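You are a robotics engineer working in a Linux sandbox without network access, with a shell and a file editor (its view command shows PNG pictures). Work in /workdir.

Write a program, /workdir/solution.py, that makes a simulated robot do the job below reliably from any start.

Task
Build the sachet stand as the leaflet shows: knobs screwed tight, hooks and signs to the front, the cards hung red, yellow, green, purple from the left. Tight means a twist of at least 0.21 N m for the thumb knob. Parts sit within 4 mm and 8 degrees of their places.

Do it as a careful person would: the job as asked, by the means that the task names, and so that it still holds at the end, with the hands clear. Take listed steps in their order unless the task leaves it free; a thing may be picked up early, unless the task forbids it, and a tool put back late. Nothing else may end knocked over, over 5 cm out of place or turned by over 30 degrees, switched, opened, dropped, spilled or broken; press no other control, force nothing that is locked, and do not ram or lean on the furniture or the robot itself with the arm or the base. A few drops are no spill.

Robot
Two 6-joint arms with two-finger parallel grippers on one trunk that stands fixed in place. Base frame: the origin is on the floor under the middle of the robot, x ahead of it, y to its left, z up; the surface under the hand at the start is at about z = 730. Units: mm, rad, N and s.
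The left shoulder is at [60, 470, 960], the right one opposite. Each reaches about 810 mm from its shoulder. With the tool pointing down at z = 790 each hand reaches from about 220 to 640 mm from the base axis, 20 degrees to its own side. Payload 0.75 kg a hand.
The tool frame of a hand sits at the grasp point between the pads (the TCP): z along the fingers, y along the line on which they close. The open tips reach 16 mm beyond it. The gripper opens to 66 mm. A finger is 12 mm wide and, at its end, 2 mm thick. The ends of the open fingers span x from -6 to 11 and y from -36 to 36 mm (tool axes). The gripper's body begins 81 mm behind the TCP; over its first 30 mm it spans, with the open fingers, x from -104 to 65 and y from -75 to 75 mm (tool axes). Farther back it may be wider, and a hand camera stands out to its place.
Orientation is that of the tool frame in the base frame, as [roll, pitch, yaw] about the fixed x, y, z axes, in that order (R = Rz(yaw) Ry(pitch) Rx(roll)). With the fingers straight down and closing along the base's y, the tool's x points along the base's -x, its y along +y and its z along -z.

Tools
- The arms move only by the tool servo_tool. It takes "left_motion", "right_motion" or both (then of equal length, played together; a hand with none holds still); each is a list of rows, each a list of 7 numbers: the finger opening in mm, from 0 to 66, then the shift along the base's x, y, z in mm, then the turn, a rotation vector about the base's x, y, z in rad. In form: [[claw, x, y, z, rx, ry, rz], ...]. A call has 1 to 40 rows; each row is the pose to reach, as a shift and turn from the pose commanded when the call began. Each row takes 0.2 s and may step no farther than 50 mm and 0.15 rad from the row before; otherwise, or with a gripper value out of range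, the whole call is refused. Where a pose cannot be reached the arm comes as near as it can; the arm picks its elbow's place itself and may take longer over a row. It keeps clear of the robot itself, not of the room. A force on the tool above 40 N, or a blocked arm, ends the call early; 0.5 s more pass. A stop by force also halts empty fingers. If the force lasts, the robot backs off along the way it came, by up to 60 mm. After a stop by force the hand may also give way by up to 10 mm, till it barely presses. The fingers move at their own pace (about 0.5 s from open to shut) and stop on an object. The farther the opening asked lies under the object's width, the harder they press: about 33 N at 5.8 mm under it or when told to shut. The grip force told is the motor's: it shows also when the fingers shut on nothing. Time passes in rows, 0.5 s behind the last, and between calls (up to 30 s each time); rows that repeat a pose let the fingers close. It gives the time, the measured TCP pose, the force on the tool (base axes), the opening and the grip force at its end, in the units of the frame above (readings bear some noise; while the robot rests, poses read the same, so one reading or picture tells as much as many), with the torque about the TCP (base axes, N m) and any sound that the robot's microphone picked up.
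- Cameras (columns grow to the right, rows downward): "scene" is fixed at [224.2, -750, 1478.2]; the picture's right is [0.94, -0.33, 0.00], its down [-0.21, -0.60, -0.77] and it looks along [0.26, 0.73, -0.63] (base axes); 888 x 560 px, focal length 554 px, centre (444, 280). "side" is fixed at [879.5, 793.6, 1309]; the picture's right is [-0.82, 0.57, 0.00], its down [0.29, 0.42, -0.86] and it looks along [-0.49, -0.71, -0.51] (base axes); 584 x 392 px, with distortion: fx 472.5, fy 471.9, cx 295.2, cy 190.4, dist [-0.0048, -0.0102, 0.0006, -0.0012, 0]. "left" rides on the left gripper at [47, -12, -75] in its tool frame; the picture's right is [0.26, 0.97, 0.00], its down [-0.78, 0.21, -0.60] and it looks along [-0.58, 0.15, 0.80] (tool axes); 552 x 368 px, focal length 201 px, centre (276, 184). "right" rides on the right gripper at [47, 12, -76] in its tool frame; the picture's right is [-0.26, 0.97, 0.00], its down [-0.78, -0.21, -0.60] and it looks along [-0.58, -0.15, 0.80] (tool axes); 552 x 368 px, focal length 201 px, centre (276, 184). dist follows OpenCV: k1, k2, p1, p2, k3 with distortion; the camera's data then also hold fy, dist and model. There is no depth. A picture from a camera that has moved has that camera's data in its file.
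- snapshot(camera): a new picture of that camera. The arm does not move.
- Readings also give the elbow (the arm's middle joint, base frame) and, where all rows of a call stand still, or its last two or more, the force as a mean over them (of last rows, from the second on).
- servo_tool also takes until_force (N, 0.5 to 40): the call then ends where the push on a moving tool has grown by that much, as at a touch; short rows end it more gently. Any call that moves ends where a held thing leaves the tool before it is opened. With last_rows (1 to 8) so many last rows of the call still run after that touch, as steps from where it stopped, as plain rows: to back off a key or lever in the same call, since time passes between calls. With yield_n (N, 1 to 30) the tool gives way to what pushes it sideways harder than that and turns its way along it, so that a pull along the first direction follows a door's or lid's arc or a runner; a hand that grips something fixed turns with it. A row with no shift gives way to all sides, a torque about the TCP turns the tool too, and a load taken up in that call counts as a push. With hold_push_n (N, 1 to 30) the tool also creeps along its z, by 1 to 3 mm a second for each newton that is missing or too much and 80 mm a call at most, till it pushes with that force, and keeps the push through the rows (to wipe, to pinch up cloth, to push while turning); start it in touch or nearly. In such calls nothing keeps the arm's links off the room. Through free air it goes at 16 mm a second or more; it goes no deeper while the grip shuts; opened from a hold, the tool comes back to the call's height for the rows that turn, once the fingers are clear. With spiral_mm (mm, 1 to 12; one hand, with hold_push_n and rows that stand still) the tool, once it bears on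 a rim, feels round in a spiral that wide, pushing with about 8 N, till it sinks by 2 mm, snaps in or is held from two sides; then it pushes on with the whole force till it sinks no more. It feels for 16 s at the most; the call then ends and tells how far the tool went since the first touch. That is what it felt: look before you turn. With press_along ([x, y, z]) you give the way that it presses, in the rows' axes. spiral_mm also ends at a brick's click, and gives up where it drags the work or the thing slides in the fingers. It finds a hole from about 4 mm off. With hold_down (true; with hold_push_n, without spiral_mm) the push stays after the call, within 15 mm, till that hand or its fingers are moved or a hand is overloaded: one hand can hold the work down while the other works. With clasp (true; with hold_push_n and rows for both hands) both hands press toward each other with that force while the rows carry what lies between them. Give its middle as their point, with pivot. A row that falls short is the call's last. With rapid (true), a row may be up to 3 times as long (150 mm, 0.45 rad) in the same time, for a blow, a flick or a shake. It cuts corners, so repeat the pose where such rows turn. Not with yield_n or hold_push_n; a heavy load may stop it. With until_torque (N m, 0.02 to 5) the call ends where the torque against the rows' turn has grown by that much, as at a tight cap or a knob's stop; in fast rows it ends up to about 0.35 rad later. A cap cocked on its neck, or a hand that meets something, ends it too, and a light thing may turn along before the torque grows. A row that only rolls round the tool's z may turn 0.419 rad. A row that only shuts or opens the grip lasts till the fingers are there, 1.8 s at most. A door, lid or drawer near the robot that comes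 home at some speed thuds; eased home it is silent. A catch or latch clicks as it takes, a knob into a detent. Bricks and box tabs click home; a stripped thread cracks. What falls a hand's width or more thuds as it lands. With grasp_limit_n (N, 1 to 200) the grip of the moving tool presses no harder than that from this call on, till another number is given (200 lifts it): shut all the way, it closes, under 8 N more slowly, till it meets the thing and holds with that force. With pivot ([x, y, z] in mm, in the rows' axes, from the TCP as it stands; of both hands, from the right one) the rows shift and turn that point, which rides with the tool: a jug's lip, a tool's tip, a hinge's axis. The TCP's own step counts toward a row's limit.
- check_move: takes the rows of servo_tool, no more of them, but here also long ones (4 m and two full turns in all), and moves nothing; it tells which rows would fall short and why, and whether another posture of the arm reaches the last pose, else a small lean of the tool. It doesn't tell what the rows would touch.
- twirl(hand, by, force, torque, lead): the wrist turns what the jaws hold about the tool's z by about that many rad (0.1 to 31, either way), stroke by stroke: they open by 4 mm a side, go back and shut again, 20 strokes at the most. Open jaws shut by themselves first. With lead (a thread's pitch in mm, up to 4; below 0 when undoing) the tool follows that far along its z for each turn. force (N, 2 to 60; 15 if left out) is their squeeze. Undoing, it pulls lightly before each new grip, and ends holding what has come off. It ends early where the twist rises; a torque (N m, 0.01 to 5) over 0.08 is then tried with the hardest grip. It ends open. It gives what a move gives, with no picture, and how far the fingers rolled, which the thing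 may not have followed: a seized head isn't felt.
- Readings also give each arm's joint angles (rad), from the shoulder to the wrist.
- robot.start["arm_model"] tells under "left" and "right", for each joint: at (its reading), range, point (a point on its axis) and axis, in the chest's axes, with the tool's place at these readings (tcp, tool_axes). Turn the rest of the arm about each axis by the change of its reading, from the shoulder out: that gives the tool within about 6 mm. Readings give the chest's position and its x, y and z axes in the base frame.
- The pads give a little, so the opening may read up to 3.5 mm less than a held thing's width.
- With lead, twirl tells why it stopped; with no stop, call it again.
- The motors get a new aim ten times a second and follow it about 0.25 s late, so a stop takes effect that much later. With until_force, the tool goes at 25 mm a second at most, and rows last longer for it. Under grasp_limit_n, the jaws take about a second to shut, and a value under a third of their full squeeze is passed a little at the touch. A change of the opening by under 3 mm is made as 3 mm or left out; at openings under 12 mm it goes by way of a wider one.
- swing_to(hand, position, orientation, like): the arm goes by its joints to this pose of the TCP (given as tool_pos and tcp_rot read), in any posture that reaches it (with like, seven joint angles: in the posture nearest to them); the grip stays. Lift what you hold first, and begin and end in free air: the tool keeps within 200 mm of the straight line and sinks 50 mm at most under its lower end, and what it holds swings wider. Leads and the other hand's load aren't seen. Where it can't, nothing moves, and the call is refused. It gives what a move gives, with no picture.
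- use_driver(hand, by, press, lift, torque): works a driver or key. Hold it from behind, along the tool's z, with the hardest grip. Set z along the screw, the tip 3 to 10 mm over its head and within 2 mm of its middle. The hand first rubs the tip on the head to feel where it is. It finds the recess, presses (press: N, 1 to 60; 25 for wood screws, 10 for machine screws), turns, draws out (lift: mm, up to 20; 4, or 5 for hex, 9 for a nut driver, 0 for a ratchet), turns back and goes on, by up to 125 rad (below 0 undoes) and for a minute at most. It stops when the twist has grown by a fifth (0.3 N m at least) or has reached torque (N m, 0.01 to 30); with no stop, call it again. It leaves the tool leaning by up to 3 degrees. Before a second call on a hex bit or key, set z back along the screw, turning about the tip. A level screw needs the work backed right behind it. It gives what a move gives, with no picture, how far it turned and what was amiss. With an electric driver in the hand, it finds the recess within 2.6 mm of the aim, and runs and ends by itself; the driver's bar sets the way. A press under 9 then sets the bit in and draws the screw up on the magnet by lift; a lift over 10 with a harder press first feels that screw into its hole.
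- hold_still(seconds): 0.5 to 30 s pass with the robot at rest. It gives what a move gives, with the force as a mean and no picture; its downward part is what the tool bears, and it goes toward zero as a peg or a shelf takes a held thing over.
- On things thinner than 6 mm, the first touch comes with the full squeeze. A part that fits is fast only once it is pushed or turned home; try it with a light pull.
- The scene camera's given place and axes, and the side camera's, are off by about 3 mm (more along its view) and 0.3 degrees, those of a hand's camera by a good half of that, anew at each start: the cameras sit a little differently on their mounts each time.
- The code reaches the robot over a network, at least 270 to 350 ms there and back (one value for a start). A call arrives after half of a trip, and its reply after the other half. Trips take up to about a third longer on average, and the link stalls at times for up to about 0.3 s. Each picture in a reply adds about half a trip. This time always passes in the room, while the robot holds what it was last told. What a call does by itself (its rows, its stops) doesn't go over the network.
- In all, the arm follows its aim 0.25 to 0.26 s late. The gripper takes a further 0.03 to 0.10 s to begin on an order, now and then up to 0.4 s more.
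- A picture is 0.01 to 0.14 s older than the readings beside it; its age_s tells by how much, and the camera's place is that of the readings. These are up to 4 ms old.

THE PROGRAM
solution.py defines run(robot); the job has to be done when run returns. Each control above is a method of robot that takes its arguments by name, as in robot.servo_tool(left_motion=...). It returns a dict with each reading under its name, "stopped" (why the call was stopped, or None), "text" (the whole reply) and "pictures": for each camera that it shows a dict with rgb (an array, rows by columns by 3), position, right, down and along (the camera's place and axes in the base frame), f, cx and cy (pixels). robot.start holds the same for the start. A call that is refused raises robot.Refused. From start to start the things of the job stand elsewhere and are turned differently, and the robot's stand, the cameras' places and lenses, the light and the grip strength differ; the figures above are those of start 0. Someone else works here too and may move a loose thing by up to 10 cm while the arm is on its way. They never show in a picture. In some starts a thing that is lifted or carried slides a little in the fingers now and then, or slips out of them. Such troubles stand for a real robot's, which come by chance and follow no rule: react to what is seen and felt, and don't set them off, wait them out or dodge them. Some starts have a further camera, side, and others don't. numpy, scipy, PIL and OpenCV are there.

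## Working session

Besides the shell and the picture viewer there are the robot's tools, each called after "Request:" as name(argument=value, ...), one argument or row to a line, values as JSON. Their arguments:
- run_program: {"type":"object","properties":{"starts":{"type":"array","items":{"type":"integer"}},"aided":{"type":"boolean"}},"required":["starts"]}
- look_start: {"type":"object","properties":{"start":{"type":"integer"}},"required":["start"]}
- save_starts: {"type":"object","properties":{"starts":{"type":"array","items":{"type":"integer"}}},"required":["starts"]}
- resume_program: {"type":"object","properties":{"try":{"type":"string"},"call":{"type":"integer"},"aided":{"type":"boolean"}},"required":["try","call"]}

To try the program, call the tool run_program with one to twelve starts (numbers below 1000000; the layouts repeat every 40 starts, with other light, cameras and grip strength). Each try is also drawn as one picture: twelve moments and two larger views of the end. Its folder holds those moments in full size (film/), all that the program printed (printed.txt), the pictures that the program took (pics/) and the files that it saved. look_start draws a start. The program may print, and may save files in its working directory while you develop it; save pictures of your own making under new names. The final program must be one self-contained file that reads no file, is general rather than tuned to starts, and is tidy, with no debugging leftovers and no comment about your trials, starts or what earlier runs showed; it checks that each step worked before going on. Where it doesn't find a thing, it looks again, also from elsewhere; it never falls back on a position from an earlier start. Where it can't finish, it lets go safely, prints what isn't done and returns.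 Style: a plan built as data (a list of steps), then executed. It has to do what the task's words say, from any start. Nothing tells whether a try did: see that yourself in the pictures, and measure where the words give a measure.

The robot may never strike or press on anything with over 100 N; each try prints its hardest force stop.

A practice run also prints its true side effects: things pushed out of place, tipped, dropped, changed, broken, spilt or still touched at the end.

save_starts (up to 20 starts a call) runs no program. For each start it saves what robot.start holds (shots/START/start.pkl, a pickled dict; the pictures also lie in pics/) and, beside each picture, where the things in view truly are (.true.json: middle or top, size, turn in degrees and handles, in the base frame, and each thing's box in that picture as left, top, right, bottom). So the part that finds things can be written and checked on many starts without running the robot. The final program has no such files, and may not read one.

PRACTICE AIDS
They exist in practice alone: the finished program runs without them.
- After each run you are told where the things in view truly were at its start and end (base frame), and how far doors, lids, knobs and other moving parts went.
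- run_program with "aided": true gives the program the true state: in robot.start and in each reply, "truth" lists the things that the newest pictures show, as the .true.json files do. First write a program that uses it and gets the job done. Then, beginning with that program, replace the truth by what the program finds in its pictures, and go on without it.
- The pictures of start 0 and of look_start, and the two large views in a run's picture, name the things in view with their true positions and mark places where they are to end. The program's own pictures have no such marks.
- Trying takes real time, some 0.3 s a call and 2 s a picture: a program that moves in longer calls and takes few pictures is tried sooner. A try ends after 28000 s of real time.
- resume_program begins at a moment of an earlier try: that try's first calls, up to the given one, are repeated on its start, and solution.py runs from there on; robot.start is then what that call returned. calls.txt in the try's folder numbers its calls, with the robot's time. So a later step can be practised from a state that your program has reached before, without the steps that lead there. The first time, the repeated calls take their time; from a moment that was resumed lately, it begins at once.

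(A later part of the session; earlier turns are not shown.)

```bash
cd /workdir; cat src/k_foot.py src/l_seat.py src/m_ways.py
```

```text
# ---------------------------------------------------------------- bringing the foot within reach

GYRATION, STRIDE, SOCKET_GRIP = 155.0, 25.0, 34.0
LEANS = np.array([[0, 0], [1, 0], [-1, 0], [0, 1], [0, -1]]) * np.sin(rad(30))
HOLDS = [(hand, np.array(socket, float), lean) for hand in HANDS for socket in SOCKETS for lean in LEANS]


def turned(vectors, yaw):
    c, s = np.cos(yaw), np.sin(yaw)
    return np.stack([c * vectors[..., 0] - s * vectors[..., 1], s * vectors[..., 0] + c * vectors[..., 1]], -1)


def dragged(states, sockets, shifts):
    """Where the foot (x, y, yaw) gets to when one of its sockets is pulled over the table like a pin."""
    lever = turned(sockets, states[:, 2])
    swing = (lever[:, 0] * shifts[:, 1] - lever[:, 1] * shifts[:, 0]) / (GYRATION ** 2 + (lever ** 2).sum(1))
    return np.c_[states[:, :2] + lever + shifts - turned(lever, swing), wrap(states[:, 2] + swing)]


def room_on_table(states, outlines):
    """The distance from the foot to the nearest of some rectangles, each given by its four corners."""
    own = states[:, None, :2] + turned(rectangle(0, 0, 304, 124)[None], states[:, None, 2])
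    room = np.full(len(states), np.inf)
    for outline in outlines:
        sides = np.broadcast_to(unit(np.diff(outline[:3], axis=0)), (len(states), 2, 2))
        axes = np.concatenate([sides, unit(np.diff(own[:, :3], axis=1))], 1).transpose(0, 2, 1)
        a, b = own @ axes, outline @ axes
        room = np.minimum(room, np.maximum(a.min(1) - b.max(1), b.min(1) - a.max(1)).max(1))
    return room


def drag_plan(start, held, toll, graspable, arrived):
    """The cheapest row of (hold, foot state) to a good place; changes of grip and tight spots cost extra."""
    sockets = np.array([HOLDS[h][1] for h in range(len(HOLDS))])
    strides = STRIDE * ring(0, 0, 1, 12)
    seen = np.zeros((len(HOLDS), 90, 90, 90), bool)
    waiting = {}

    def queue(cost, states, hold, parents):
        waiting.setdefault(cost, []).append(np.c_[states, hold, parents])

    for hold in range(len(HOLDS)):
        queue(0 if hold == held else 8, start[None], [hold], [-1])
    reached, regripped = np.zeros((0, 5)), np.zeros(seen.shape[1:], bool)
    while waiting:
        cost = min(waiting)
        nodes = np.vstack(waiting.pop(cost))
        cells = np.floor(nodes[:, :3] / [15, 15, rad(4)]).astype(int) % 90
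        keys, index = np.unique(np.ravel_multi_index((nodes[:, 3].astype(int), *cells.T), seen.shape), return_index=True)
        index = index[~seen.ravel()[keys]]
        index = index[graspable(nodes[index, :3], nodes[index, 3].astype(int))]
        tolls = toll(nodes[index, :3])
        index, tolls = index[tolls >= 0], tolls[tolls >= 0]
        nodes, cells, numbers = nodes[index], cells[index], len(reached) + np.arange(len(index))
        hold = nodes[:, 3].astype(int)
        seen[(hold, *cells.T)] = True
        reached = np.vstack([reached, nodes])
        misfit = arrived(nodes[:, :3])
        if len(nodes) and misfit.min() < 1:
            path, number = [], numbers[misfit.argmin()]
            while number >= 0:
                path.insert(0, (int(reached[number, 3]), reached[number, :3]))
                number = int(reached[number, 4])
            return path
        for extra in set(tolls):
            each = np.repeat(np.flatnonzero(tolls == extra), len(strides))
            moved = dragged(nodes[each, :3], sockets[hold[each]], np.resize(strides, (len(each), 2)))
            queue(cost + 1 + extra, moved, hold[each], numbers[each])
        fresh = np.flatnonzero(~regripped[tuple(cells.T)])
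        regripped[tuple(cells.T)] = True
        for other in range(len(HOLDS) if len(fresh) else 0):
            queue(cost + 8 + bool(HOLDS[other][2].any()), nodes[fresh, :3], np.full(len(fresh), other), numbers[fresh])
    return None


class FootWork(Hands):
    def foot_state(self):
        T = self.pose("foot")
        return np.array([T[0, 3], T[1, 3], yaw_of(T)])

    def outlines(self):
        """What the foot must not run into on the table."""
        lying = [n for n in self.things() if "tray" in n or n != "foot" and self.estimate.frames[n].parent is None]
        return [corners(placed(self.pose(n), SHAPES[n].boxes[:1]))[0, [0, 4, 6, 2], :2] for n in lying]

    def awkwardness(self, states):
        """How ill a place suits the stand: it should face the robot, near the table's edge, each stud in a hand's reach."""
        studs = states[:, None, :2] + turned(np.array(SOCKETS, float)[None], states[:, None, 2])
        reach = np.min([norm(studs - shoulder(hand)[:2], axis=2) for hand in HANDS], 0).max(1)
        yaw = wrap(states[:, 2] + np.pi / 2)
        overhang = self.edge + 152 * np.abs(np.sin(yaw)) + 62 * np.cos(yaw) - states[:, 0]
        cost = (states[:, 0] - self.edge) + 0.4 * np.abs(states[:, 1]) + 2 * np.abs(deg(yaw)) + 4 * np.maximum(reach - 540, 0)
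        hooks = np.array([self.pose(n)[:2, 3] for n in self.things() if "hook" in n])
        cost += np.maximum(95 - (np.abs(studs[:, :, None] - hooks) * [0.7, 1]).max(3).min((1, 2)), 0)
        return cost + 4 * np.maximum(np.maximum(overhang, TRUNK_FRONT + 102 - states[:, 0]), 0) + 4 * np.maximum(6 - room_on_table(states, self.outlines()), 0)

    def least_awkwardness(self):
        x, y, yaw = np.meshgrid(self.edge + np.arange(64, 130, 6), np.arange(-300, 200, 5), rad(np.arange(-114, -65, 3)))
        return self.awkwardness(np.c_[x.ravel(), y.ravel(), yaw.ravel()]).min()

    def socket_grips(self, hold):
        _, socket, lean = HOLDS[hold]
        approach = np.r_[lean, -np.sqrt(1 - lean @ lean)]
        return [grip_at(np.r_[socket, SOCKET_GRIP], closing, approach) for closing in (X, -X, Y, -Y) if closing @ approach == 0]

    def plan_drag(self, enough, barred, held, nudge):
        start, outlines = self.foot_state(), self.outlines()
        least = min(-nudge, room_on_table(start[None], outlines)[0] - 0.5)
        back = max(start[0] + 152 * abs(np.cos(start[2])) + 62 * abs(np.sin(start[2])) + 1, self.fixed[1, 0, 0] - self.fixed[1, 4, 0] - 10)
        tall = np.array([self.pose(n)[:2, 3] for n in self.things() if "card" in n or "post" in n])
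        shoulders, sockets, leans = (np.array(v) for v in zip(*[(shoulder(h), s, lean) for h, s, lean in HOLDS]))

        def toll(states):
            depth, room = 152 * np.abs(np.cos(states[:, 2])) + 62 * np.abs(np.sin(states[:, 2])), room_on_table(states, outlines)
            inside = (states[:, 0] > np.minimum(self.edge + 40 + 0.2 * depth, start[0] - 1)) & (states[:, 0] + depth < back)
            return np.where(inside & (room > least), np.array([14, 5, 1, 0])[np.digitize(room, [-3, 3, 10])], -1)

        def graspable(states, hold):
            point, lean = states[:, :2] + turned(sockets[hold], states[:, 2]), turned(leans[hold], states[:, 2])
            clear = norm((point - 95 * lean)[:, None] - tall, axis=2).min(1, initial=999) > 95
            clear &= point[:, 0] > TRUNK_FRONT + 62 + 55 * norm(lean, axis=1) + 200 * np.maximum(lean[:, 0], 0)
            for bad, state in barred:
                clear &= (hold != bad) | (norm(states[:, :2] - state[:2], axis=1) + 150 * np.abs(wrap(states[:, 2] - state[2])) > 22)
            return clear & (norm(point - 205 * lean - shoulders[hold, :2], axis=1) < 580)

        return drag_plan(start, held, toll, graspable, lambda states: self.awkwardness(states) / enough)

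    def stroke(self, hand, grip, states):
        """Readings that carry a gripped socket through as many of these foot states as the arm can."""
        arm, obstacles, path = self.arms[hand], self.obstacles(hand, ["foot", OTHER[hand]]), []
        for x, y, yaw in states:
            q = arm.solve(flat(x, y, TABLE, yaw) @ grip)
            if joint_room(q) < 0.03 or path and np.abs(q - path[-1]).max() > 0.7 or self.clearance(hand, [q], obstacles, 46)[0] < 9:
                break
            path.append(q)
        return path

    def leave_socket(self, hand):
        self.rest(hand)
        self.fingers(hand, 52)
        self.back_off(hand)
        self.estimate.loosen("foot", spread(1, 0, 0, 0.5))
        self.look(hand, self.near("foot", 450))

    def bring_foot(self):
        """Drags the heavy foot by its sockets to the station, a short way at a time."""
        enough, hold, grip, barred, plan = self.least_awkwardness() + 22, None, None, [], None
        for attempt in range(60):
            now = self.foot_state()
            if not plan or len(plan) == 1 or norm(now[:2] - plan[0][1][:2]) + 150 * abs(wrap(now[2] - plan[0][1][2])) > 14:
                plan = self.plan_drag(enough + attempt, barred, hold, 8) or self.plan_drag(enough + attempt + 40, barred, hold, 18)
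            if plan is None:
                raise Trouble("there is no way to bring the foot within reach")
            while len(plan) > 1 and plan[0][0] != plan[1][0]:
                plan.pop(0)
            states = [now] + [state for _, state in takewhile(lambda node: node[0] == plan[0][0], plan[1:])]
            if hold is not None and (len(plan) == 1 or plan[0][0] != hold or len(self.stroke(HOLDS[hold][0], grip, states)) < 2):
                self.leave_socket(HOLDS[hold][0])
                hold = None
            if len(plan) == 1:
                return
            hand, socket, _ = HOLDS[plan[0][0]]
            if hold is None:
                grip = max(self.socket_grips(plan[0][0]), key=lambda g: self.stroke_merit(hand, g, states))
                feasible = len(self.stroke(hand, grip, states))
                if feasible < min(3, len(states)):
                    barred, plan = barred + [(plan[0][0], states[feasible])], None
                    continue
                self.park(OTHER[hand])
                self.reach_for(hand, "foot", grip, 52)
                if not 27 < self.fingers(hand, 0) < 36:
                    raise Lost("foot", "is not between the fingers")
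                hold = plan[0][0]
            count = min(6, len(self.stroke(hand, grip, states)))
            plan = plan[max(count - 1, 0):]
            if count < 2 or self.pull(hand, socket, grip, states[:count]) < 8:
                barred, plan = barred + [(hold, states[1])], None
        raise Trouble("the foot did not get within reach")

    def stroke_merit(self, hand, grip, states):
        path = self.stroke(hand, grip, states)
        return len(path) - 0.1 * max((abs(q[5]) for q in path), default=0)

    def pull(self, hand, socket, grip, states):
        """The foot holds the arm back, so the arm aims a little beyond; a stop by force only ends the stroke early."""
        arm, start = self.arms[hand], apply(self.arms[hand].true_pose(), PAD)
        poses = [flat(x, y, TABLE, yaw) @ grip for x, y, yaw in states]
        poses.append(shifted(poses[-1], 9 * unit(poses[-1][:3, 3] - poses[-2][:3, 3])))
        self.urge(hand, [arm.solve(between(a, b, share)) for a, b in zip(poses, poses[1:]) for share in (0.5, 1)])
        pad = apply(arm.true_pose(), PAD)
        yaw = states[np.argmin([norm(apply(T, PAD) - pad) for T in poses[:-1]])][2]
        self.estimate.put("foot", None, flat(*(pad[:2] - turned(socket, yaw)), TABLE, yaw), spread(0.5, 0.05, 0.1))
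        self.estimate.loosen("foot", spread(5, 0, 0, 6), pose((*socket, 0)))
        self.look(hand, ["foot"])
        picture = self.snap("scene")
        self.look("scene", ["foot"], picture)
        self.roll_call(picture)
        return norm(pad - start)


# ---------------------------------------------------------------- putting a held part into its seat

@dataclass
class Seat:
    """Where a part belongs on another, and how it finds its way in. Vectors are in the part's axes.

    The part comes down tilted so that its leading corner enters first, a little inside the hole. It is then rubbed
    toward that corner of the hole and from side to side until it drops in.
    """
    on: str
    place: np.ndarray
    depth: float
    corner: tuple = (0, 0, 0)
    tilt: tuple = (0, 0)
    inset: tuple = (0, 0)
    slide: tuple = (0, 0)
    rub: tuple = (3, 3)
    press: float = 4.0
    force: float = 7.0
    aim: float = 0.8
    dip: float = 1.5
    toll: float = 0.0
    play: tuple = (0.5, 1.5, 0.2, 1.5)
    skill: str = "insert"

    def frame(self, estimate):
        return estimate.pose(self.on) @ self.place

    def approach(self, height, tilted=1.0, inset=1.0):
        """The part's pose against its seated one, with its leading corner at that height above the rim."""
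        toward = np.sign(self.corner[:2])
        R = turn(tilted * rad([-self.tilt[1] * toward[1], self.tilt[0] * toward[0], 0]))
        return pose(np.r_[-inset * toward * self.inset, self.depth + height] + self.corner - R @ self.corner, R)


CREEP = np.r_[0.6, 0.1, 0.6, rad([0.15, 1.2, 0.15])]
SLIDE = np.r_[4, 0.2, 4, rad([0.5, 7, 0.5])]


class Seating(FootWork):
    misses = 0

    def held_point(self, hand, point):
        arm = self.arms[hand]
        return apply(self.estimate.relative(arm.held, arm.tool), point)

    def offset(self, name, seat):
        """How far a part's leading corner is from its place, in the part's axes."""
        return apply(inv(seat.frame(self.estimate)) @ self.pose(name), seat.corner) - seat.corner

    def swayed(self, hand, q, point, shift):
        """Readings at which the wrist alone has moved a point of the tool sideways."""
        J = jacobian(hand, q, apply(forward(hand, q), point))[[0, 1, 5], 3:] * [[1], [1], [60]]
        return q + np.r_[0, 0, 0, np.linalg.solve(J.T @ J + 400 * np.eye(3), J.T @ np.r_[shift[:2], 0])]

    def feel_in(self, hand, seat, vigour=1.0, rounds=2.5):
        """Lands the part on the rim and rubs it about."""
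        arm, frame, point = self.arms[hand], seat.frame(self.estimate), self.held_point(hand, seat.corner)
        axes, start = frame[:3, :2], self.offset(arm.held, seat)[2] - seat.depth
        drop = lambda height: arm.solve(self.tool_for(hand, frame @ seat.approach(height)))
        path = [arm.q + drop(height) - drop(start) for height in np.linspace(start, min(start - 2, -seat.dip), 4)[1:]]
        landed = path[-1]
        path += [landed] * 2
        for share in np.linspace(0, 1, int(8 * rounds) + 1)[1:]:
            angle = 2 * np.pi * rounds * share
            shift = np.sign(seat.corner[:2]) * seat.slide * share + vigour * np.sqrt(share) * np.multiply(seat.rub, [np.cos(angle), np.sin(angle)])
            path.append(self.swayed(hand, landed, point, axes @ shift))
        path += [self.swayed(hand, landed, point, axes @ (np.sign(seat.corner[:2]) * seat.slide))] * 2
        force = np.r_[0, 0, 0, 0.4, np.linspace(0.8, 1.2, len(path) - 4)] * seat.press
        self.urge(hand, path, np.outer(force, arm.pressing(point, -Z)))

    def push_home(self, hand, seat, way, force, rock=1.5):
        """Brings the part upright over the middle of its seat, then pushes it down by that much, rocking a little."""
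        arm = self.arms[hand]
        now, sunk, count = arm.true_pose(), self.sunk(hand, seat), int(way / 3) + 1
        upright = self.tool_for(hand, seat.frame(self.estimate) @ seat.approach(-sunk, 0, 0))
        path = [arm.solve(between(now, upright, share, PAD)) for share in (0.5, 1, 1)]
        path += [arm.solve(shifted(upright, -Z * way * (i + 1) / count)) for i in range(count)]
        path += [self.swayed(hand, path[-1], PAD, shift) for shift in ring(0, 0, rock, 5)] + path[-1:]
        forces = np.r_[[0.5 * seat.press] * 3, np.linspace(seat.press, force, count), [force] * 6]
        self.urge(hand, path, np.outer(forces, arm.pressing(PAD, -Z)))

    def pads_on(self, name):
        return self.estimate.relative(self.estimate.frames[name].parent, name) @ pose(PAD)

    def call_witness(self, hand, seat):
        """Takes the idle hand's camera to where it tells most about how the held part stands to its seat."""
        arm, idle, estimate = self.arms[hand], self.arms[OTHER[hand]], self.estimate
        name, picture, point = arm.held, self.snap(hand), apply(self.pose(arm.held), seat.corner)
        seated = arm.boxes(arm.solve(self.tool_for(hand, seat.frame(estimate))), 50)
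        obstacles, names = {idle.hand: np.concatenate([self.obstacles(idle.hand), seated])}, {name, *self.near(seat.on, 200)}
        outlooks = [self.easiest([o for far in (160, 230) for o in self.outlooks(idle.hand, point, far, way, far / 20)], obstacles)
                    for way in slants((35, 55, 75), 30)]
        before, posture, options = estimate.save(), (idle.q, idle.load), []
        estimate.loosen(name, SLIDE, self.pads_on(name))
        estimate.P = prior = estimate.forecast(picture, names) + 0.05 * estimate.P
        picture.name = idle.hand
        for outlook in filter(lambda outlook: outlook.hand, outlooks):
            idle.q, estimate.P = idle.solve(outlook.pose), prior
            idle.load = gravity_load(idle.hand, idle.q)
            estimate.P = estimate.forecast(self.masked(picture), names)
            options.append((np.sqrt(np.trace(estimate.doubt(name, seat.on, seat.corner)[:3, :3])) + 0.012 * outlook.cost, outlook.pose))
        estimate.restore(before)
        (idle.q, idle.load), self.witness = posture, ()
        for _, T in sorted(options, key=cost_of)[:3]:
            with suppress(NoWay):
                self.travel(idle.hand, T)
                self.witness = (idle.hand,)
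                return

    def watch(self, hand, marks, cameras=()):
        """Looks at the surroundings of a held part, then at the part, which may have slid in the fingers."""
        name, pads = self.arms[hand].held, self.pads_on(self.arms[hand].held)
        pictures = [self.snap(camera) for camera in (*self.witness, hand, *cameras) if camera in self.grey]
        marks = [n for n in marks if n != name]
        fits = [self.look(picture.name, marks, picture) for picture in pictures]
        shares = [fit.share for fit in fits if sum(fit.counts.values()) > 150]
        if shares and max(shares) < 0.45:
            raise Lost(marks[0])
        self.estimate.loosen(name, CREEP, pads)
        self.suspect(pictures[:len(self.witness) + 1], name, SLIDE, pads)
        for picture in pictures:
            self.look(picture.name, [name], picture)

    def hover(self, hand, seat, height, marks, error=(0, 0)):
        """Holds the part just above the rim, as well aimed as the joints allow."""
        arm = self.arms[hand]
        for cameras in (() if self.witness else ("scene", "side"), (), ()):
            self.watch(hand, marks, cameras)
            goal = self.tool_for(hand, seat.frame(self.estimate) @ seat.approach(height) @ pose((*error, 0)))
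            point, within = self.held_point(hand, seat.corner), tolerance(seat.aim, 2.5, 0.9)
            if arm.fewest_joints(goal, point, within)[1] < 1.4:
                return
            self.settle(hand, goal, within, point, 3)

    def sunk(self, hand, seat):
        return seat.depth - self.offset(self.arms[hand].held, seat)[2]

    def lift(self, hand, snug, beyond=12.0):
        """Raises the held part; while it is still snug in a seat, in short pulls, so that it does not wedge."""
        arm = self.arms[hand]
        start, last, rock, up = arm.true_pose(), -9.0, 1.0, self.pose(arm.held)[:3, 2]
        up = up if snug and angle_between(up, Z) < 6 else Z
        for _ in range(int(snug / 12) + 8):
            risen = arm.true_pose()[2, 3] - start[2, 3]
            if risen > snug - 4:
                if risen < snug + beyond - 6:
                    clear = self.line(hand, shifted(start, max(snug + 6, risen + 6) * up), 8)
                    far = arm.solve(within_reach(hand, shifted(start, max(snug + beyond, risen + 12) * up), 600))
                    self.follow(hand, clear + [far] * bool(joint_room(far) > 0))
                return
            rock, last = (1.0 if risen > last + 3 else min(rock + 1.5, 6)), risen
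            path = self.line(hand, shifted(start, (risen + (14 if rock == 1 else 8)) * up), 4)
            path += path[-1:] * 4 * (rock > 1)
            path = [self.swayed(hand, q, PAD, shift) for q, shift in zip(path, ring(0, 0, rock, len(path)))] + path[-1:]
            self.urge(hand, path, arm.pressing(PAD, (0.5 + rock) * Z))
        self.rest(hand)
        raise Trouble(f"the {arm.held} is stuck")

    def press_in(self, hand, seat):
        """Pushes a part that has found its seat all the way home; tells whether it got there."""
        slow = 0
        while slow < (3 if self.sunk(hand, seat) > 5 else 1) and self.sunk(hand, seat) > 0.5:
            before = self.sunk(hand, seat)
            way = np.clip(seat.depth - before, 1, 4 if slow else 5 if before < 4 else 8 if before < 20 else 14)
            self.push_home(hand, seat, way, seat.force, 1.5 + 1.5 * slow)
            if self.sunk(hand, seat) > seat.depth - 2.5:
                return True
            slow = slow + 1 if self.sunk(hand, seat) < before + 2.5 else 0
        return False

    def insert(self, hand, seat):
        """Puts the held part into its seat, or lifts it out and tries again, aiming ever wider round the seat."""
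        self.travel(hand, self.tool_for(hand, seat.frame(self.estimate) @ seat.approach(20)))
        self.call_witness(hand, seat)
        marks = self.near(seat.on, 200)
        for _ in range(6):
            wide = np.clip(self.misses - 1, 0, 8) ** 0.5
            self.hover(hand, seat, 5, marks, wide * np.array([np.cos(2.4 * self.misses), np.sin(2.4 * self.misses)]))
            self.feel_in(hand, seat, 1 + 0.4 * min(self.misses, 3))
            if self.press_in(hand, seat):
                self.rest(hand)
                self.watch(hand, marks)
                if self.sunk(hand, seat) > max(seat.depth - 4, 0.4 * seat.depth):
                    return
            self.misses += 1
            self.lift(hand, self.sunk(hand, seat))
        raise Trouble(f"the {self.arms[hand].held} does not go in")

    def set_down(self, hand, seat):
        """Lowers the held part onto a flat place until it bears on it."""
        arm = self.arms[hand]
        self.travel(hand, self.tool_for(hand, seat.frame(self.estimate) @ seat.approach(20)))
        self.watch(hand, self.near(arm.held), ("scene", "side"))
        self.urge(hand, self.line(hand, self.tool_for(hand, seat.frame(self.estimate) @ seat.approach(-2)), 4))
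        self.rest(hand)

    def let_go(self, hand, seat, opening):
        """Leaves the held part in its seat, and sees that it sits there."""
        self.fingers(hand, opening)
        name = self.release(hand, seat.on)
        self.estimate.put(name, seat.on, inv(self.pose(seat.on)) @ seat.frame(self.estimate), np.zeros(6))
        self.estimate.loosen(name, spread(*seat.play), pose(seat.corner))
        self.back_off(hand)
        self.verify(hand, name, self.near(name, 200), spread(4, 5))
        self.witness, self.misses = (), 0
        if np.any(np.abs(self.offset(name, seat)) > 3.5 + 2 * spread(*seat.play)[:3]):
            raise Trouble(f"the {name} does not sit in its place")


# ---------------------------------------------------------------- how each part is held and where it may go

@dataclass
class Grip:
    """The tool's pose on a part. Taking the part may tip it by the skew."""
    cost: float
    pose: np.ndarray
    skew: np.ndarray = field(default_factory=pose)


def grips_about(points, closings, leans, toll=0.08, short=0.0):
    """The fingers lean about the line on which they close, above zero with the camera on top, and stop short of a point."""
    return [Grip(toll * abs(lean) + 3 * (lean < 0) + extra, backed(grip_at(point, closing, turn(rad(lean) * closing) @ -Z), short))
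            for *point, extra in points for closing in closings for lean in leans]


@dataclass
class Kind:
    grips: list
    width: float
    opening: float
    snug: float


CARD_GRIPS = grips_about([(-13, 0, 145, 0), (13, 0, 145, 0)], (Y, -Y), (0, 20, 32, 44))
KINDS = {
    "plate": Kind(grips_about([(0, 0, 42, 0)], (Y, -Y), (0, 15, 30, 45, -20)), 4, 24, 14),
    "header": Kind(grips_about([(0, 0, 52, 0)], (Y, -Y), (0, 15, 30, 45, -20)), 4, 24, 14),
    "post": Kind(grips_about([(0, 0, 100, 0), (0, 0, 125, 2)], (X, Y, -X, -Y), (55, 70, 82), 0), 20, 38, 42),
    "bar": Kind(grips_about([(0, 0, 12, 0), (0, 0, 15, 4), (-30, 0, 13, 6), (30, 0, 13, 6), (-60, 0, 13, 18), (60, 0, 13, 18)],
                            (Y, -Y), (0, 12, 24, 34, -12, -24, -34)), 34, 52, 0),
    "knob": Kind(grips_about([(0, 0, 13.5, 0)], np.c_[ring(0, 0, 1, 8), np.zeros(8)], (0, 18, 32, 45, 58, -22, -38)), 27.7, 46, 0),
    "hook": Kind(grips_about([(0, 0, 14, 0)], (X, -X), (0, 15, 30, 42, -20))
                 + grips_about([(0, 0, 10, 20)], (Y, -Y), (0, 25, 42, -25, -44), short=13.5), 14, 28, 12),
    "card": Kind(CARD_GRIPS + [Grip(grip.cost + 12, grip.pose, pose(R=Rx(rad(3)))) for grip in CARD_GRIPS], 1.5, 20, 30)}


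def socket_seats(side):
    return [Seat("foot", flat(*SOCKETS[side], 8, k * np.pi / 2), 42, (10, 10, 0), (2, 2), (1.5, 1.5), (4, 4), (2, 2)) for k in range(4)]


def hole_seat(on, x, y, z):
    return Seat(on, pose((x, y, z)), 12, (3.5, 3.5, -12), (2, 2), (0.3, 0.3), (0.5, 0.5), (2, 2), dip=4, play=(0.5, 3, 0.4, 2))


PLATE_SEAT = Seat("foot", pose((0, HOLDER_Y, 8)), 10.5, (35, 0, 0), (3, 0), (2.5, 0), (6, 0), (0, 6))


class Ways(Seating):
    def free_places(self, name, count=150):
        """Seats on the table and on the trays where a part stands clear of everything else."""
        trays, seats = [(inv(self.pose(n)), SHAPES[n].boxes[0]) for n in ("left tray", "right tray")], []
        obstacles, boxes = np.concatenate([self.surroundings(name), self.fixed]), SHAPES[name].boxes.copy()
        boxes[:, 4] += [10, 10, -1.5]
        for x, y, yaw in self.random.uniform((self.edge + 45, -500, -np.pi), (600, 600, np.pi), (4000, 3)):
            raised = any(np.all(np.abs(apply(back, (x, y, 0)) - box[0])[:2] < box[4, :2] - 30) for back, box in trays)
            T = flat(x, y, TABLE + 8 * raised - corners(SHAPES[name].boxes)[..., 2].min(), yaw)
            if len(seats) < count and separation(placed(T, boxes), obstacles, 1).min() > 0:
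                seats.append(Seat("left tray", inv(self.pose("left tray")) @ T, 0, toll=8, play=(3, 5, 3, 3), skill="set_down"))
        return seats

    def fitness(self, name, T, free, holds, taking):
        """The strain of each of these (hand, grip) on a part between one pose and another, where it has come free."""
        kind, out = KINDS[kind_of(name)], {}
        obstacles = {hand: self.obstacles(hand, [name, OTHER[hand]]) for hand in HANDS}
        for hand, number in holds:
            grip = kind.grips[number]
            held, cost = grip.skew @ grip.pose if taking else grip.pose, 0.0
            for share, tool in ((1, T @ held), (0.3, backed(T @ held, STANDOFF + 3)), (0.3, free @ held)):
                cost += share * self.strain(hand, tool, kind.opening, obstacles[hand]) if cost < np.inf else 0
            if cost < np.inf:
                out[hand, number] = cost
        return out

    def way_for(self, name, free, goals, relays, shunned):
        """The cheapest row of (hand, grip, seat) that takes a part to one of its goals, by way of a relay if that is better."""
        def at(seat, holds):
            T = seat.frame(self.estimate)
            return self.fitness(name, T, T @ seat.approach(22), holds, False)

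        def cheapest(first, second, seat):
            legs = [(first[hold] + strain + grips[hold[1]].cost + seat.toll, [(*hold, seat)]) for hold, strain in second.items() if hold in first]
            return min(legs, key=cost_of, default=(np.inf, []))

        grips = KINDS[kind_of(name)].grips
        every = [(hand, number) for hand in HANDS for number in range(len(grips))]
        start = {hold: cost + 10 * shunned.count((name, *hold)) for hold, cost in self.fitness(name, self.pose(name), free, every, True).items()}
        ends = [(seat, at(seat, every)) for seat in goals]
        best = min((cheapest(start, end, seat) for seat, end in ends), key=cost_of)
        for relay in relays(name) if best[0] > 14 else ():
            there = cheapest(start, at(relay, start), relay)
            if there[0] + 10 < best[0]:
                again = at(relay, {hold for _, end in ends for hold in end})
                onward = min((cheapest(again, end, seat) for seat, end in ends), key=cost_of)
                best = min(best, (there[0] + 10 + onward[0], there[1] + onward[1]), key=cost_of)
        return best
```

```bash
cd /workdir; cat src/n_bar.py src/o_knobs.py src/p_cards.py src/z_job.py; cat dev/log.py
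```

```text
# ---------------------------------------------------------------- the cross bar

STUD_LENGTH = STUD_TOP - POST_LENGTH


class Studs(Seat):
    """The bar's seat on the two studs as they stand; the hole that is its leading corner lies right over its stud."""

    def frame(self, estimate):
        foot = estimate.pose("foot")
        tops = sorted((apply(estimate.relative(f"post {i}", "foot"), (0, 0, STUD_TOP)) for i in (1, 2)), key=lambda p: p[0])
        R = Rz(np.arctan2(*(tops[1] - tops[0])[1::-1]))
        return foot @ pose(np.r_[tops[int(self.corner[0] > 0)][:2], self.place[2, 3]] - R @ self.corner, R)


def stud_seat(x, tilt=2.5):
    return Studs("foot", pose((0, SOCKETS[0][1], 8 + POST_LENGTH)), STUD_LENGTH, (x, 0, 0), (tilt, 0), rub=(6, 6), dip=4,
                 play=(2, 0.3, 0.3, 0.6), skill="lay_bar")


class BarWork(Ways):
    def lay_bar(self, hand, seat):
        """Threads the bar on one stud, then on the other, and lowers it. It pivots in the fingers, which the camera sees."""
        self.travel(hand, self.tool_for(hand, seat.frame(self.estimate) @ seat.approach(18)))
        ends = [x for x, _ in SOCKETS[::-1]]
        for attempt in range(12):
            threaded = [x for x in ends if self.sunk(hand, stud_seat(x)) > 4.5]
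            if len(threaded) == 2:
                self.press_in(hand, stud_seat(ends[0], 0))
                self.watch(hand, ["foot"])
                if min(self.sunk(hand, stud_seat(x)) for x in ends) > STUD_LENGTH - 5:
                    return self.rest(hand)
                continue
            seat = stud_seat(-threaded[0], -3.5) if threaded else stud_seat(ends[0])
            free = [f"post {i}" for i in (1, 2) if all(self.estimate.relative(f"post {i}", "foot")[0, 3] * x < 0 for x in threaded)]
            if attempt:
                self.slide(hand, self.tool_for(hand, seat.frame(self.estimate) @ seat.approach(8)), 4)
            self.hover(hand, seat, 4, ["foot", "plate", *free])
            self.feel_in(hand, seat)
            self.watch(hand, ["foot"], ("scene",))
        raise Trouble("the bar does not go onto the studs")


# ---------------------------------------------------------------- the knobs

PITCH, LEAD_IN, THREAD, TIGHT, TWIST_RATE = 1.25, 5.0, 6.9, 0.42, 0.75


KNOB_PERCHES = [Seat("bar", flat(x, -2, BAR_THICKNESS, k * np.pi / 2), 0, play=(2, 0.5, 0.3, 8), skill="set_down")
                for x in (-108, -62, 0, 62, 108) for k in range(4)]


def knob_seats(post):
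    return [Seat(post, flat(0, 0, STUD_TOP - LEAD_IN, k * np.pi / 2), LEAD_IN, rub=(3.5, 3.5), press=3, dip=3, force=5,
                 play=(0.5, 1, 1.5, 4)) for k in range(4)]


class KnobWork(BarWork):
    def knob_gap(self, name):
        return self.estimate.relative(name, "bar")[2, 3] - BAR_THICKNESS

    def straddle(self, name):
        """Puts the fingers of the better placed hand round a knob, on its axis and with the wrist wound back."""
        frame = self.estimate.frames[name]
        frame.base = frame.base @ pose(R=Rotation.align_vectors([self.pose(name)[2, :3]], [Z])[0].as_matrix())
        height = 20.0 - self.knob_gap(name)
        options = []
        for hand in HANDS:
            obstacles = self.obstacles(hand, [name, OTHER[hand]])
            for grip in (pose((0, 0, height), Rz(k * np.pi / 4) @ DOWN) for k in range(8)):
                q = self.arms[hand].solve(self.pose(name) @ grip)
                options.append((self.strain(hand, self.pose(name) @ grip, 42, obstacles) + 40 * abs(SIDE[hand] * q[5] + 2.42), hand, grip))
        cost, hand, grip = min(options, key=lambda option: option[0])
        if cost == np.inf:
            raise Trouble(f"no hand can turn the {name}")
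        self.park(OTHER[hand])
        self.reach_for(hand, name, grip, 42)
        return hand

    def screw(self, name):
        """Spins a knob down in long strokes of the wrist, then tightens it in short steps to a measured twist."""
        hand = self.straddle(name)
        arm = self.arms[hand]
        start, wound = arm.q[5], lambda: SIDE[hand] * (arm.q[5] - start)
        room = (HIGHEST[5] - 0.12 - SIDE[hand] * start) // (np.pi / 4) * np.pi / 4
        for stroke in range(16):
            if not 24 < self.fingers(hand, 0) < 31:
                raise Trouble(f"the fingers did not close on the {name}")
            free = min((self.knob_gap(name) - 0.55) / PITCH * 2 * np.pi, THREAD / PITCH * 2 * np.pi - stroke * room)
            if free > 0.5:
                self.roll(hand, min(free, room), until_torque=0.2)
            for _ in range(30):
                if arm.twist >= TIGHT or wound() > room - 0.07:
                    break
                self.roll(hand, min(np.clip((TIGHT + 0.05 - abs(arm.twist)) / TWIST_RATE, 0.04, 0.39), room - wound()))
            twist = arm.twist
            if twist > 0.15:
                self.roll(hand, -twist / STIFFNESS[5] * 1000)
            self.fingers(hand, 42)
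            if twist >= TIGHT:
                self.back_off(hand)
                return hand
            self.roll(hand, -np.round(wound() / (np.pi / 4)) * np.pi / 4)
            self.estimate.loosen(name, spread(0.1, 0.1, 1.2, 10))
            self.look(hand, [name, "bar"])
        raise Trouble(f"the {name} does not get tight")


# ---------------------------------------------------------------- the cards

HANG_Y, HANGING, THREADING = -36.0, 137.7, 130.5


class Wire(Seat):
    """A card's seat on a hook: it hangs plumb, halfway along the wire."""

    def frame(self, estimate):
        hole = apply(estimate.pose(self.on), self.place[:3, 3])
        return flat(*hole[:2], hole[2] - HANGING, yaw_of(estimate.pose("bar")))

    def approach(self, height, *_):
        return pose((0, WIRE[2, 1] - HANG_Y - height - 6, WIRE[2, 2] - WIRE[1, 2] + HANGING - THREADING))


def card_seat(hook, y=HANG_Y):
    place = pose((0, y, np.interp(y, WIRE[::-1, 1], WIRE[::-1, 2])))
    return Wire(hook, place, 0, (0, 0, HANGING), play=(3, 2, 1, 6), skill="hang")


class CardWork(KnobWork):
    def on_wire(self, hand, hook, y, rise=HANGING - THREADING):
        """The tool's pose with the held card at that place along a hook's wire, raised so that the wire is in mid hole."""
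        return self.tool_for(hand, shifted(card_seat(hook, y).frame(self.estimate), rise * Z))

    def hang(self, hand, seat):
        """Runs the card's hole along the wire from its tip, then lowers the card until it nearly hangs."""
        hook, tip, marks = seat.on, WIRE[2, 1], self.near(seat.on, 200)
        self.travel(hand, self.on_wire(hand, hook, tip - 28))
        self.call_witness(hand, seat)
        cameras = () if self.witness else ("scene", "side")
        self.watch(hand, marks, cameras)
        self.slide(hand, self.on_wire(hand, hook, tip - 10), 6)
        for _ in range(3):
            self.watch(hand, marks)
            goal, point = self.on_wire(hand, hook, tip - 10), self.held_point(hand, (0, 0, THREADING))
            within = tolerance(1.8, 4, 3, axis=self.pose("bar")[:3, 1])
            if self.arms[hand].fewest_joints(goal, point, within)[1] < 1.3:
                break
            self.settle(hand, goal, within, point, 3)
        self.follow(hand, [self.arms[hand].solve(self.on_wire(hand, hook, y)) for y in np.linspace(tip - 4, HANG_Y, 9)])
        self.watch(hand, marks, cameras)
        if norm(self.offset(self.arms[hand].held, seat) - (HANGING - THREADING) * Z) > 9:
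            raise Trouble("the wire has missed the card's hole")
        self.settle(hand, self.on_wire(hand, hook, HANG_Y, 1.5), tolerance(1.5, 2.5, 3), point, 2)

    def unhang(self, hand, hook):
        now = apply(self.estimate.relative(self.arms[hand].held, hook), (0, 0, THREADING))[1]
        places = np.r_[now, np.arange(now, WIRE[2, 1] - 28, -5)]
        self.follow(hand, [self.arms[hand].solve(self.on_wire(hand, hook, y)) for y in places])


# ---------------------------------------------------------------- the job

LEFT, RIGHT = 0, 1
SIGN_SEATS = {"plate": PLATE_SEAT, "header": Seat("bar", pose((0, SLOT_Y, 4)), 10, (75, 0, 0), (1.5, 0), (2.5, 0), (6, 0), (0, 8))}


@dataclass
class Errand:
    """A part on its way: the hand that carries it, the seat that it goes to next, and whether that is its last."""
    name: str
    hand: str
    seat: Seat
    last: bool


class Job(CardWork):
    def __init__(self, robot):
        super().__init__(robot)
        self.fitted, self.shunned, self.errand = {}, [], None

    def spare(self, kind):
        return [n for n in self.things() if kind_of(n) == kind and n not in self.fitted.values()]

    def unsettle(self):
        """Whatever was touched may have given way a little; the frame sways in its sockets."""
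        for name in BASES:
            self.estimate.loosen(name, spread(0.5, 0, 0, 0.15))
        if "bar" in self.fitted:
            self.estimate.loosen("bar", spread(1.5, 0.1, 0.1, 0.3))
            for side in (LEFT, RIGHT):
                self.estimate.loosen(self.fitted["post", side], spread(0, 0.4, 0, 0), pose(POST_LENGTH * Z))

    def hook_under(self, name):
        parent = self.estimate.frames[name].parent
        return parent if parent and kind_of(parent) == "hook" else None

    def freed(self, name):
        """The pose in which a part has come free of where it is."""
        if self.hook_under(name):
            return self.pose(name) @ card_seat(self.hook_under(name)).approach(22)
        return shifted(self.pose(name), (KINDS[kind_of(name)].snug + 8) * Z)

    def pick_up(self, names, goals, relays):
        ways = {n: self.way_for(n, self.freed(n), goals, relays, self.shunned) for n in ([self.errand.name] if self.errand else names)}
        name = min(ways, key=lambda n: ways[n][0])
        if ways[name][0] == np.inf:
            raise Trouble(f"no hand can take the {name} to its place")
        ((hand, number, seat), *later), kind, hook = ways[name][1], KINDS[kind_of(name)], self.hook_under(name)
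        self.errand = Errand(name, hand, seat, not later)
        self.shunned.append((name, hand, number))
        self.park(OTHER[hand])
        self.unsettle()
        self.take(hand, name, kind.grips[number], kind)
        if hook:
            self.unhang(hand, hook)
        else:
            self.lift(hand, kind.snug, 25)

    def bring(self, role, names, goals, relays=lambda name: ()):
        """Takes one of these parts to one of the goals. It goes on from wherever an earlier attempt left the part."""
        for _ in range(6):
            if len(self.free_hands()) == 2:
                self.pick_up(names, goals, relays)
            errand = self.errand
            self.unsettle()
            getattr(self, errand.seat.skill)(errand.hand, errand.seat)
            self.let_go(errand.hand, errand.seat, KINDS[kind_of(errand.name)].opening)
            self.shunned = []
            if errand.last:
                self.fitted[role], self.errand = errand.name, None
                return
        raise Trouble(f"the {self.errand.name} does not get to its place")

    def vacant(self, seats):
        """Those of the seats that hold no part."""
        parts = np.array([self.pose(n)[:3, 3] for n in self.things() if n not in BASES])
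        return [seat for seat in seats if norm(parts - seat.frame(self.estimate)[:3, 3], axis=1).min() > 14]

    def fit_sign(self, name):
        self.bring(name, [name], [SIGN_SEATS[name]])

    def fit_post(self, side):
        self.bring(("post", side), self.spare("post"), socket_seats(side), lambda name: self.vacant(socket_seats(LEFT) * side))

    def fit_bar(self):
        self.bring("bar", ["bar"], [stud_seat(SOCKETS[RIGHT][0])], self.free_places)
        for side in (LEFT, RIGHT):
            post = self.fitted["post", side]
            R = self.estimate.relative(post, "bar")[:3, :3]
            self.estimate.put(post, "bar", pose((SOCKETS[side][0], 0, 0), R) @ pose(-POST_LENGTH * Z), np.zeros(6))
            self.estimate.loosen(post, spread(0.4, 0.8, 0.2, 1.5), pose(POST_LENGTH * Z))

    def fit_knob(self, side):
        self.bring(("knob", side), self.spare("knob"), knob_seats(self.fitted["post", side]), lambda name: self.vacant(KNOB_PERCHES))

    def tighten(self, side):
        self.unsettle()
        self.screw(self.fitted["knob", side])

    def fit_hook(self, number):
        *holes, goal = [hole_seat("bar", x, HOOK_Y, BAR_THICKNESS) for x in HOOK_HOLES[:number + 1]]
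        holes += [hole_seat("left tray", *guess.base[:3, 3]) for guess in HOOK_RACK]
        self.bring(("hook", number), self.spare("hook"), [goal], lambda name: self.vacant(holes))

    def fit_card(self, number):
        goal, *hooks = [card_seat(self.fitted["hook", n]) for n in range(number, 4)]
        self.bring(("card", number), [COLOURS[number] + " card"], [goal], lambda name: self.vacant(hooks))

    def clear_hands(self):
        for hand in HANDS:
            self.park(hand)

    def withdraw(self, hand):
        """Takes the strain off a hand and draws it back from whatever it is near."""
        arm = self.arms[hand]
        self.rest(hand)
        if not arm.held and arm.opening == 0:
            self.fingers(hand, float(np.clip(arm.gap + 16, 20, 66)))
        if self.clearance(hand, [arm.q], self.obstacles(hand))[0] < 12:
            T = arm.true_pose()
            if not arm.held:
                self.slide(hand, backed(T, 40))
            elif kind_of(arm.held) == "card":
                self.slide(hand, shifted(T, -45 * self.pose(arm.held)[:3, 1]))
            else:
                self.lift(hand, KINDS[kind_of(arm.held)].snug)

    def recover(self, trouble):
        for hand in HANDS:
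            self.withdraw(hand)
        self.witness = ()
        self.look_afresh()
        if isinstance(trouble, Lost):
            self.refind(trouble.name)

    def carry_out(self, step):
        """Tries a step until it has worked; tells whether it has."""
        trouble = None
        for _ in range(8):
            try:
                if trouble:
                    self.recover(trouble)
                self.roll_call(self.snap("scene"))
                step.action(self, *step.arguments)
                return True
            except (Trouble, self.robot.Refused) as error:
                trouble = error
                print(f"{step.title}: {error}")
        return False


@dataclass
class Step:
    title: str
    action: callable
    arguments: tuple = ()


SIDES = {"right": RIGHT, "left": LEFT}
PLAN = [
    Step("find the trays and the foot", Job.find_bases),
    Step("find the parts on the right tray", Job.survey_right_tray),
    Step("find the parts on the left tray", Job.survey_left_tray),
    Step("bring the foot within reach", Job.bring_foot),
    Step("put the price plate into its holder", Job.fit_sign, ("plate",)),
    *(Step(f"stand the {word} post in its socket", Job.fit_post, (side,)) for word, side in SIDES.items()),
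    Step("lay the cross bar on the posts", Job.fit_bar),
    *(step for word, side in SIDES.items() for step in (Step(f"set the {word} knob on its stud", Job.fit_knob, (side,)),
                                                        Step(f"screw the {word} knob tight", Job.tighten, (side,)))),
    *(Step(f"put a hook into hole {number + 1}", Job.fit_hook, (number,)) for number in (3, 2, 1, 0)),
    *(Step(f"hang the {colour} card", Job.fit_card, (number,)) for number, colour in enumerate(COLOURS)),
    Step("put the header into the bar's slot", Job.fit_sign, ("header",)),
    Step("take the hands clear", Job.clear_hands)]


def run(robot):
    job = Job(robot)
    for number, step in enumerate(PLAN):
        if not job.carry_out(step):
            print("Not done:", "; ".join(step.title for step in PLAN[number:]))
            return
    print("The stand is built.")
# ======== dev logging for the whole job
from itertools import groupby
def trace(name,after):
    f=getattr(Job,name)
    def g(s,*a,**k):
        r=f(s,*a,**k); after(s,r,*a,**k); return r
    setattr(Job,name,g)
def st(c,h,t):
    a=c.arms[h]; say(t,show(a.true_pose()),'gap %.1f sq %.0f'%(a.gap,a.squeeze),'F',a.force.round())
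def table(c,edge):
    trays=np.array([corners(placed(c.pose(n),SHAPES[n].boxes[:1]))[0] for n in ('left tray','right tray')]); back,middle=trays[...,0].max(),trays[...,1].mean(); c.edge=edge
    c.fixed=np.concatenate([TABLE_TOP,boxes_from([((back+40,1200),(middle-280,middle+280),(TABLE,1020)),((back+170,1200),(-1500,1500),(TABLE,1500)),((edge,1200),(-1500,trays[...,1].min()-70),(TABLE,930)),((edge,1200),(trays[...,1].max()+260,1500),(TABLE,1100))])])
fl=lambda v:' '.join('%.1f'%x for x in v)
def sstate(c,h,seat):
    name=c.arms[h].held; C=c.estimate.doubt(name,seat.on,seat.corner)
    return '[%s | %s] sd %s Fz %.0f'%(fl(c.offset(name,seat)-seat.depth*Z),fl(deg(rotvec((inv(seat.frame(c.estimate))@c.pose(name))[:3,:3]))),fl(np.sqrt(np.diag(C)[:3])),c.arms[h].force[2])
KEYS={'post':'square post','hook':'display hook','knob':'thumb knob','bar':'cross bar','plate':'sachet price plate','header':'spice header','foot':'sachet stand foot','red':'chilli sachet card','yellow':'turmeric sachet card','green':'mint sachet card','purple':'masala sachet card'}
def truth_of(c,name):
    key=KEYS.get(name.split()[0])
    if key not in TRUTH: return ''
    m=apply(c.pose(name),middle_of(name)); t=min(TRUTH[key],key=lambda t:norm(np.array(t['centre'])-m))
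    return 'est %s y%.0f t%.0f truth d%s y%d t%d'%(m.round(),deg(yaw_of(c.pose(name))),angle_between(c.pose(name)[:3,2],Z),(np.array(t['centre'])-m).round(1),t['yaw'],t['tilt'])
trace('plan_drag',lambda c,p,*a: say('foot',show(c.pose('foot')),p and [(k,len(list(v))-1) for k,v in groupby(x[0] for x in p)]))
trace('pull',lambda c,r,hand,socket,grip,states: st(c,hand,'pulled %.0f'%r))
for nm in ('hover','feel_in','push_home'): trace(nm,lambda c,r,h,seat,*a,nm=nm,**k: say(nm,sstate(c,h,seat)))
def wit_(c,r,h,seat):
    if not c.witness: return say('NO WITNESS')
    p=apply(c.pose(c.arms[h].held),seat.corner); d=p-c.pose(OTHER[h])[:3,3]; e=p-c.pose(h)[:3,3]
    say('  witness far %.0f tilt %.0f toward %.0f vs own %.0f closing %.0f'%(norm(d),angle_between(d,-Z),deg(np.arctan2(d[1],d[0])),angle_between(d,e),angle_between(d,c.arms[h].true_pose()[:3,1])))
trace('call_witness',wit_)
def wat_(c,r,h,marks,*a):
    n=c.arms[h].held; T=c.estimate.relative(n,h+' tool')@pose(middle_of(n)); ref='bar' if 'bar' in c.fitted else 'foot'
    say('  held',n,'in tool',fl(T[:3,3]),'|',truth_of(c,n)[4:].split('] ',1)[-1],'| ref',truth_of(c,ref).split('truth')[-1])
trace('watch',wat_)
trace('take',lambda c,r,h,name,*a,**k: st(c,h,'took '+name))
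trace('lift',lambda c,r,h,*a,**k: st(c,h,'lifted'))
trace('hang',lambda c,r,h,seat: say('hung',sstate(c,h,seat)))
trace('way_for',lambda c,r,name,*a,**k: say('  way',name,round(r[0],1),r[1] and [(h,n,int(angle_between(KINDS[kind_of(name)].grips[n].pose[:3,2],-Z)),s.on,int(s.place[0,3])) for h,n,s in r[1]]))
trace('let_go',lambda c,r,h,seat,*a: say('seated',c.errand.name,fl(c.offset(c.errand.name,seat)),truth_of(c,c.errand.name)))
trace('roll',lambda c,r,h,ang,**k: say('  roll %.0f q6 %.0f twist %.2f'%(deg(ang),deg(c.arms[h].q[5]),c.arms[h].twist)))
trace('refind',lambda c,r,name: say('REFOUND',name,c.estimate.frames[name].parent,truth_of(c,name)))
trace('survey_left_tray',lambda c,r: [say('  found',n,c.estimate.frames[n].parent,truth_of(c,n)) for n in c.things() if 'tray' not in n]+[say('edge %.0f'%c.edge)])
_ev=Job.evidence; _sus=Job.suspect; _ver=Job.verify; _dec=Job.decide; _judge=Job.judge; LAST={}
def ev_(s,*a):
    LAST['ev']=r=_ev(s,*a); return r
def sus_(s,picture,name,*a):
    t=np.trace(s.estimate.P); _sus(s,picture,name,*a)
    if np.trace(s.estimate.P)>t+1e-6: say('SHIFTED',name)
def ver_(s,hand,name,*a):
    T=s.pose(name)
    try: _ver(s,hand,name,*a)
    finally: say('  verify',name,'%.1f'%LAST.get('ev',0),'moved',fl(difference(T,s.pose(name))[0]),truth_of(s,name))
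def judge_(s,*a):
    v=_judge(s,*a); LAST.setdefault('J',[]).append(v); return v
def dec_(s,name,*a):
    LAST['J']=J=[]; r=_dec(s,name,*a); J.sort(key=lambda v:-v.sum()); say('  decide',name,r[1],len(J),*[v.round(1) for v in J[:2]]); return r
Job.evidence,Job.suspect,Job.verify,Job.decide,Job.judge=ev_,sus_,ver_,dec_,judge_
_print=print
def print(*a,**k):
    if 'file' not in k and 'flush' not in k and SAVE[0]: say('!!',*a)
    else: _print(*a,**k)
def go_on(c,first,last=99):
    import traceback
    for i,step in list(enumerate(PLAN))[first:last]:
        say('==',i,step.title)
        try: ok=c.carry_out(step)
        except Exception: say('CRASH',traceback.format_exc()[-900:]); ok=False
        if not ok: _print('failed at',i,step.title); return
        dump(c,'s%02d.pkl'%i)
    _print('done; cpu %.0f'%time.process_time())
def resume(robot,run,start,tag):
    import glob
    d='/workdir/runs/%03d_start%d'%(run,start)
    return load((glob.glob(f'{d}/{tag}.pkl')+sorted(glob.glob(f'{d}/o/{tag}_*.pkl')))[0],Spy(robot))
def run(robot):
    go_on(Job(Spy(robot)),0)
```

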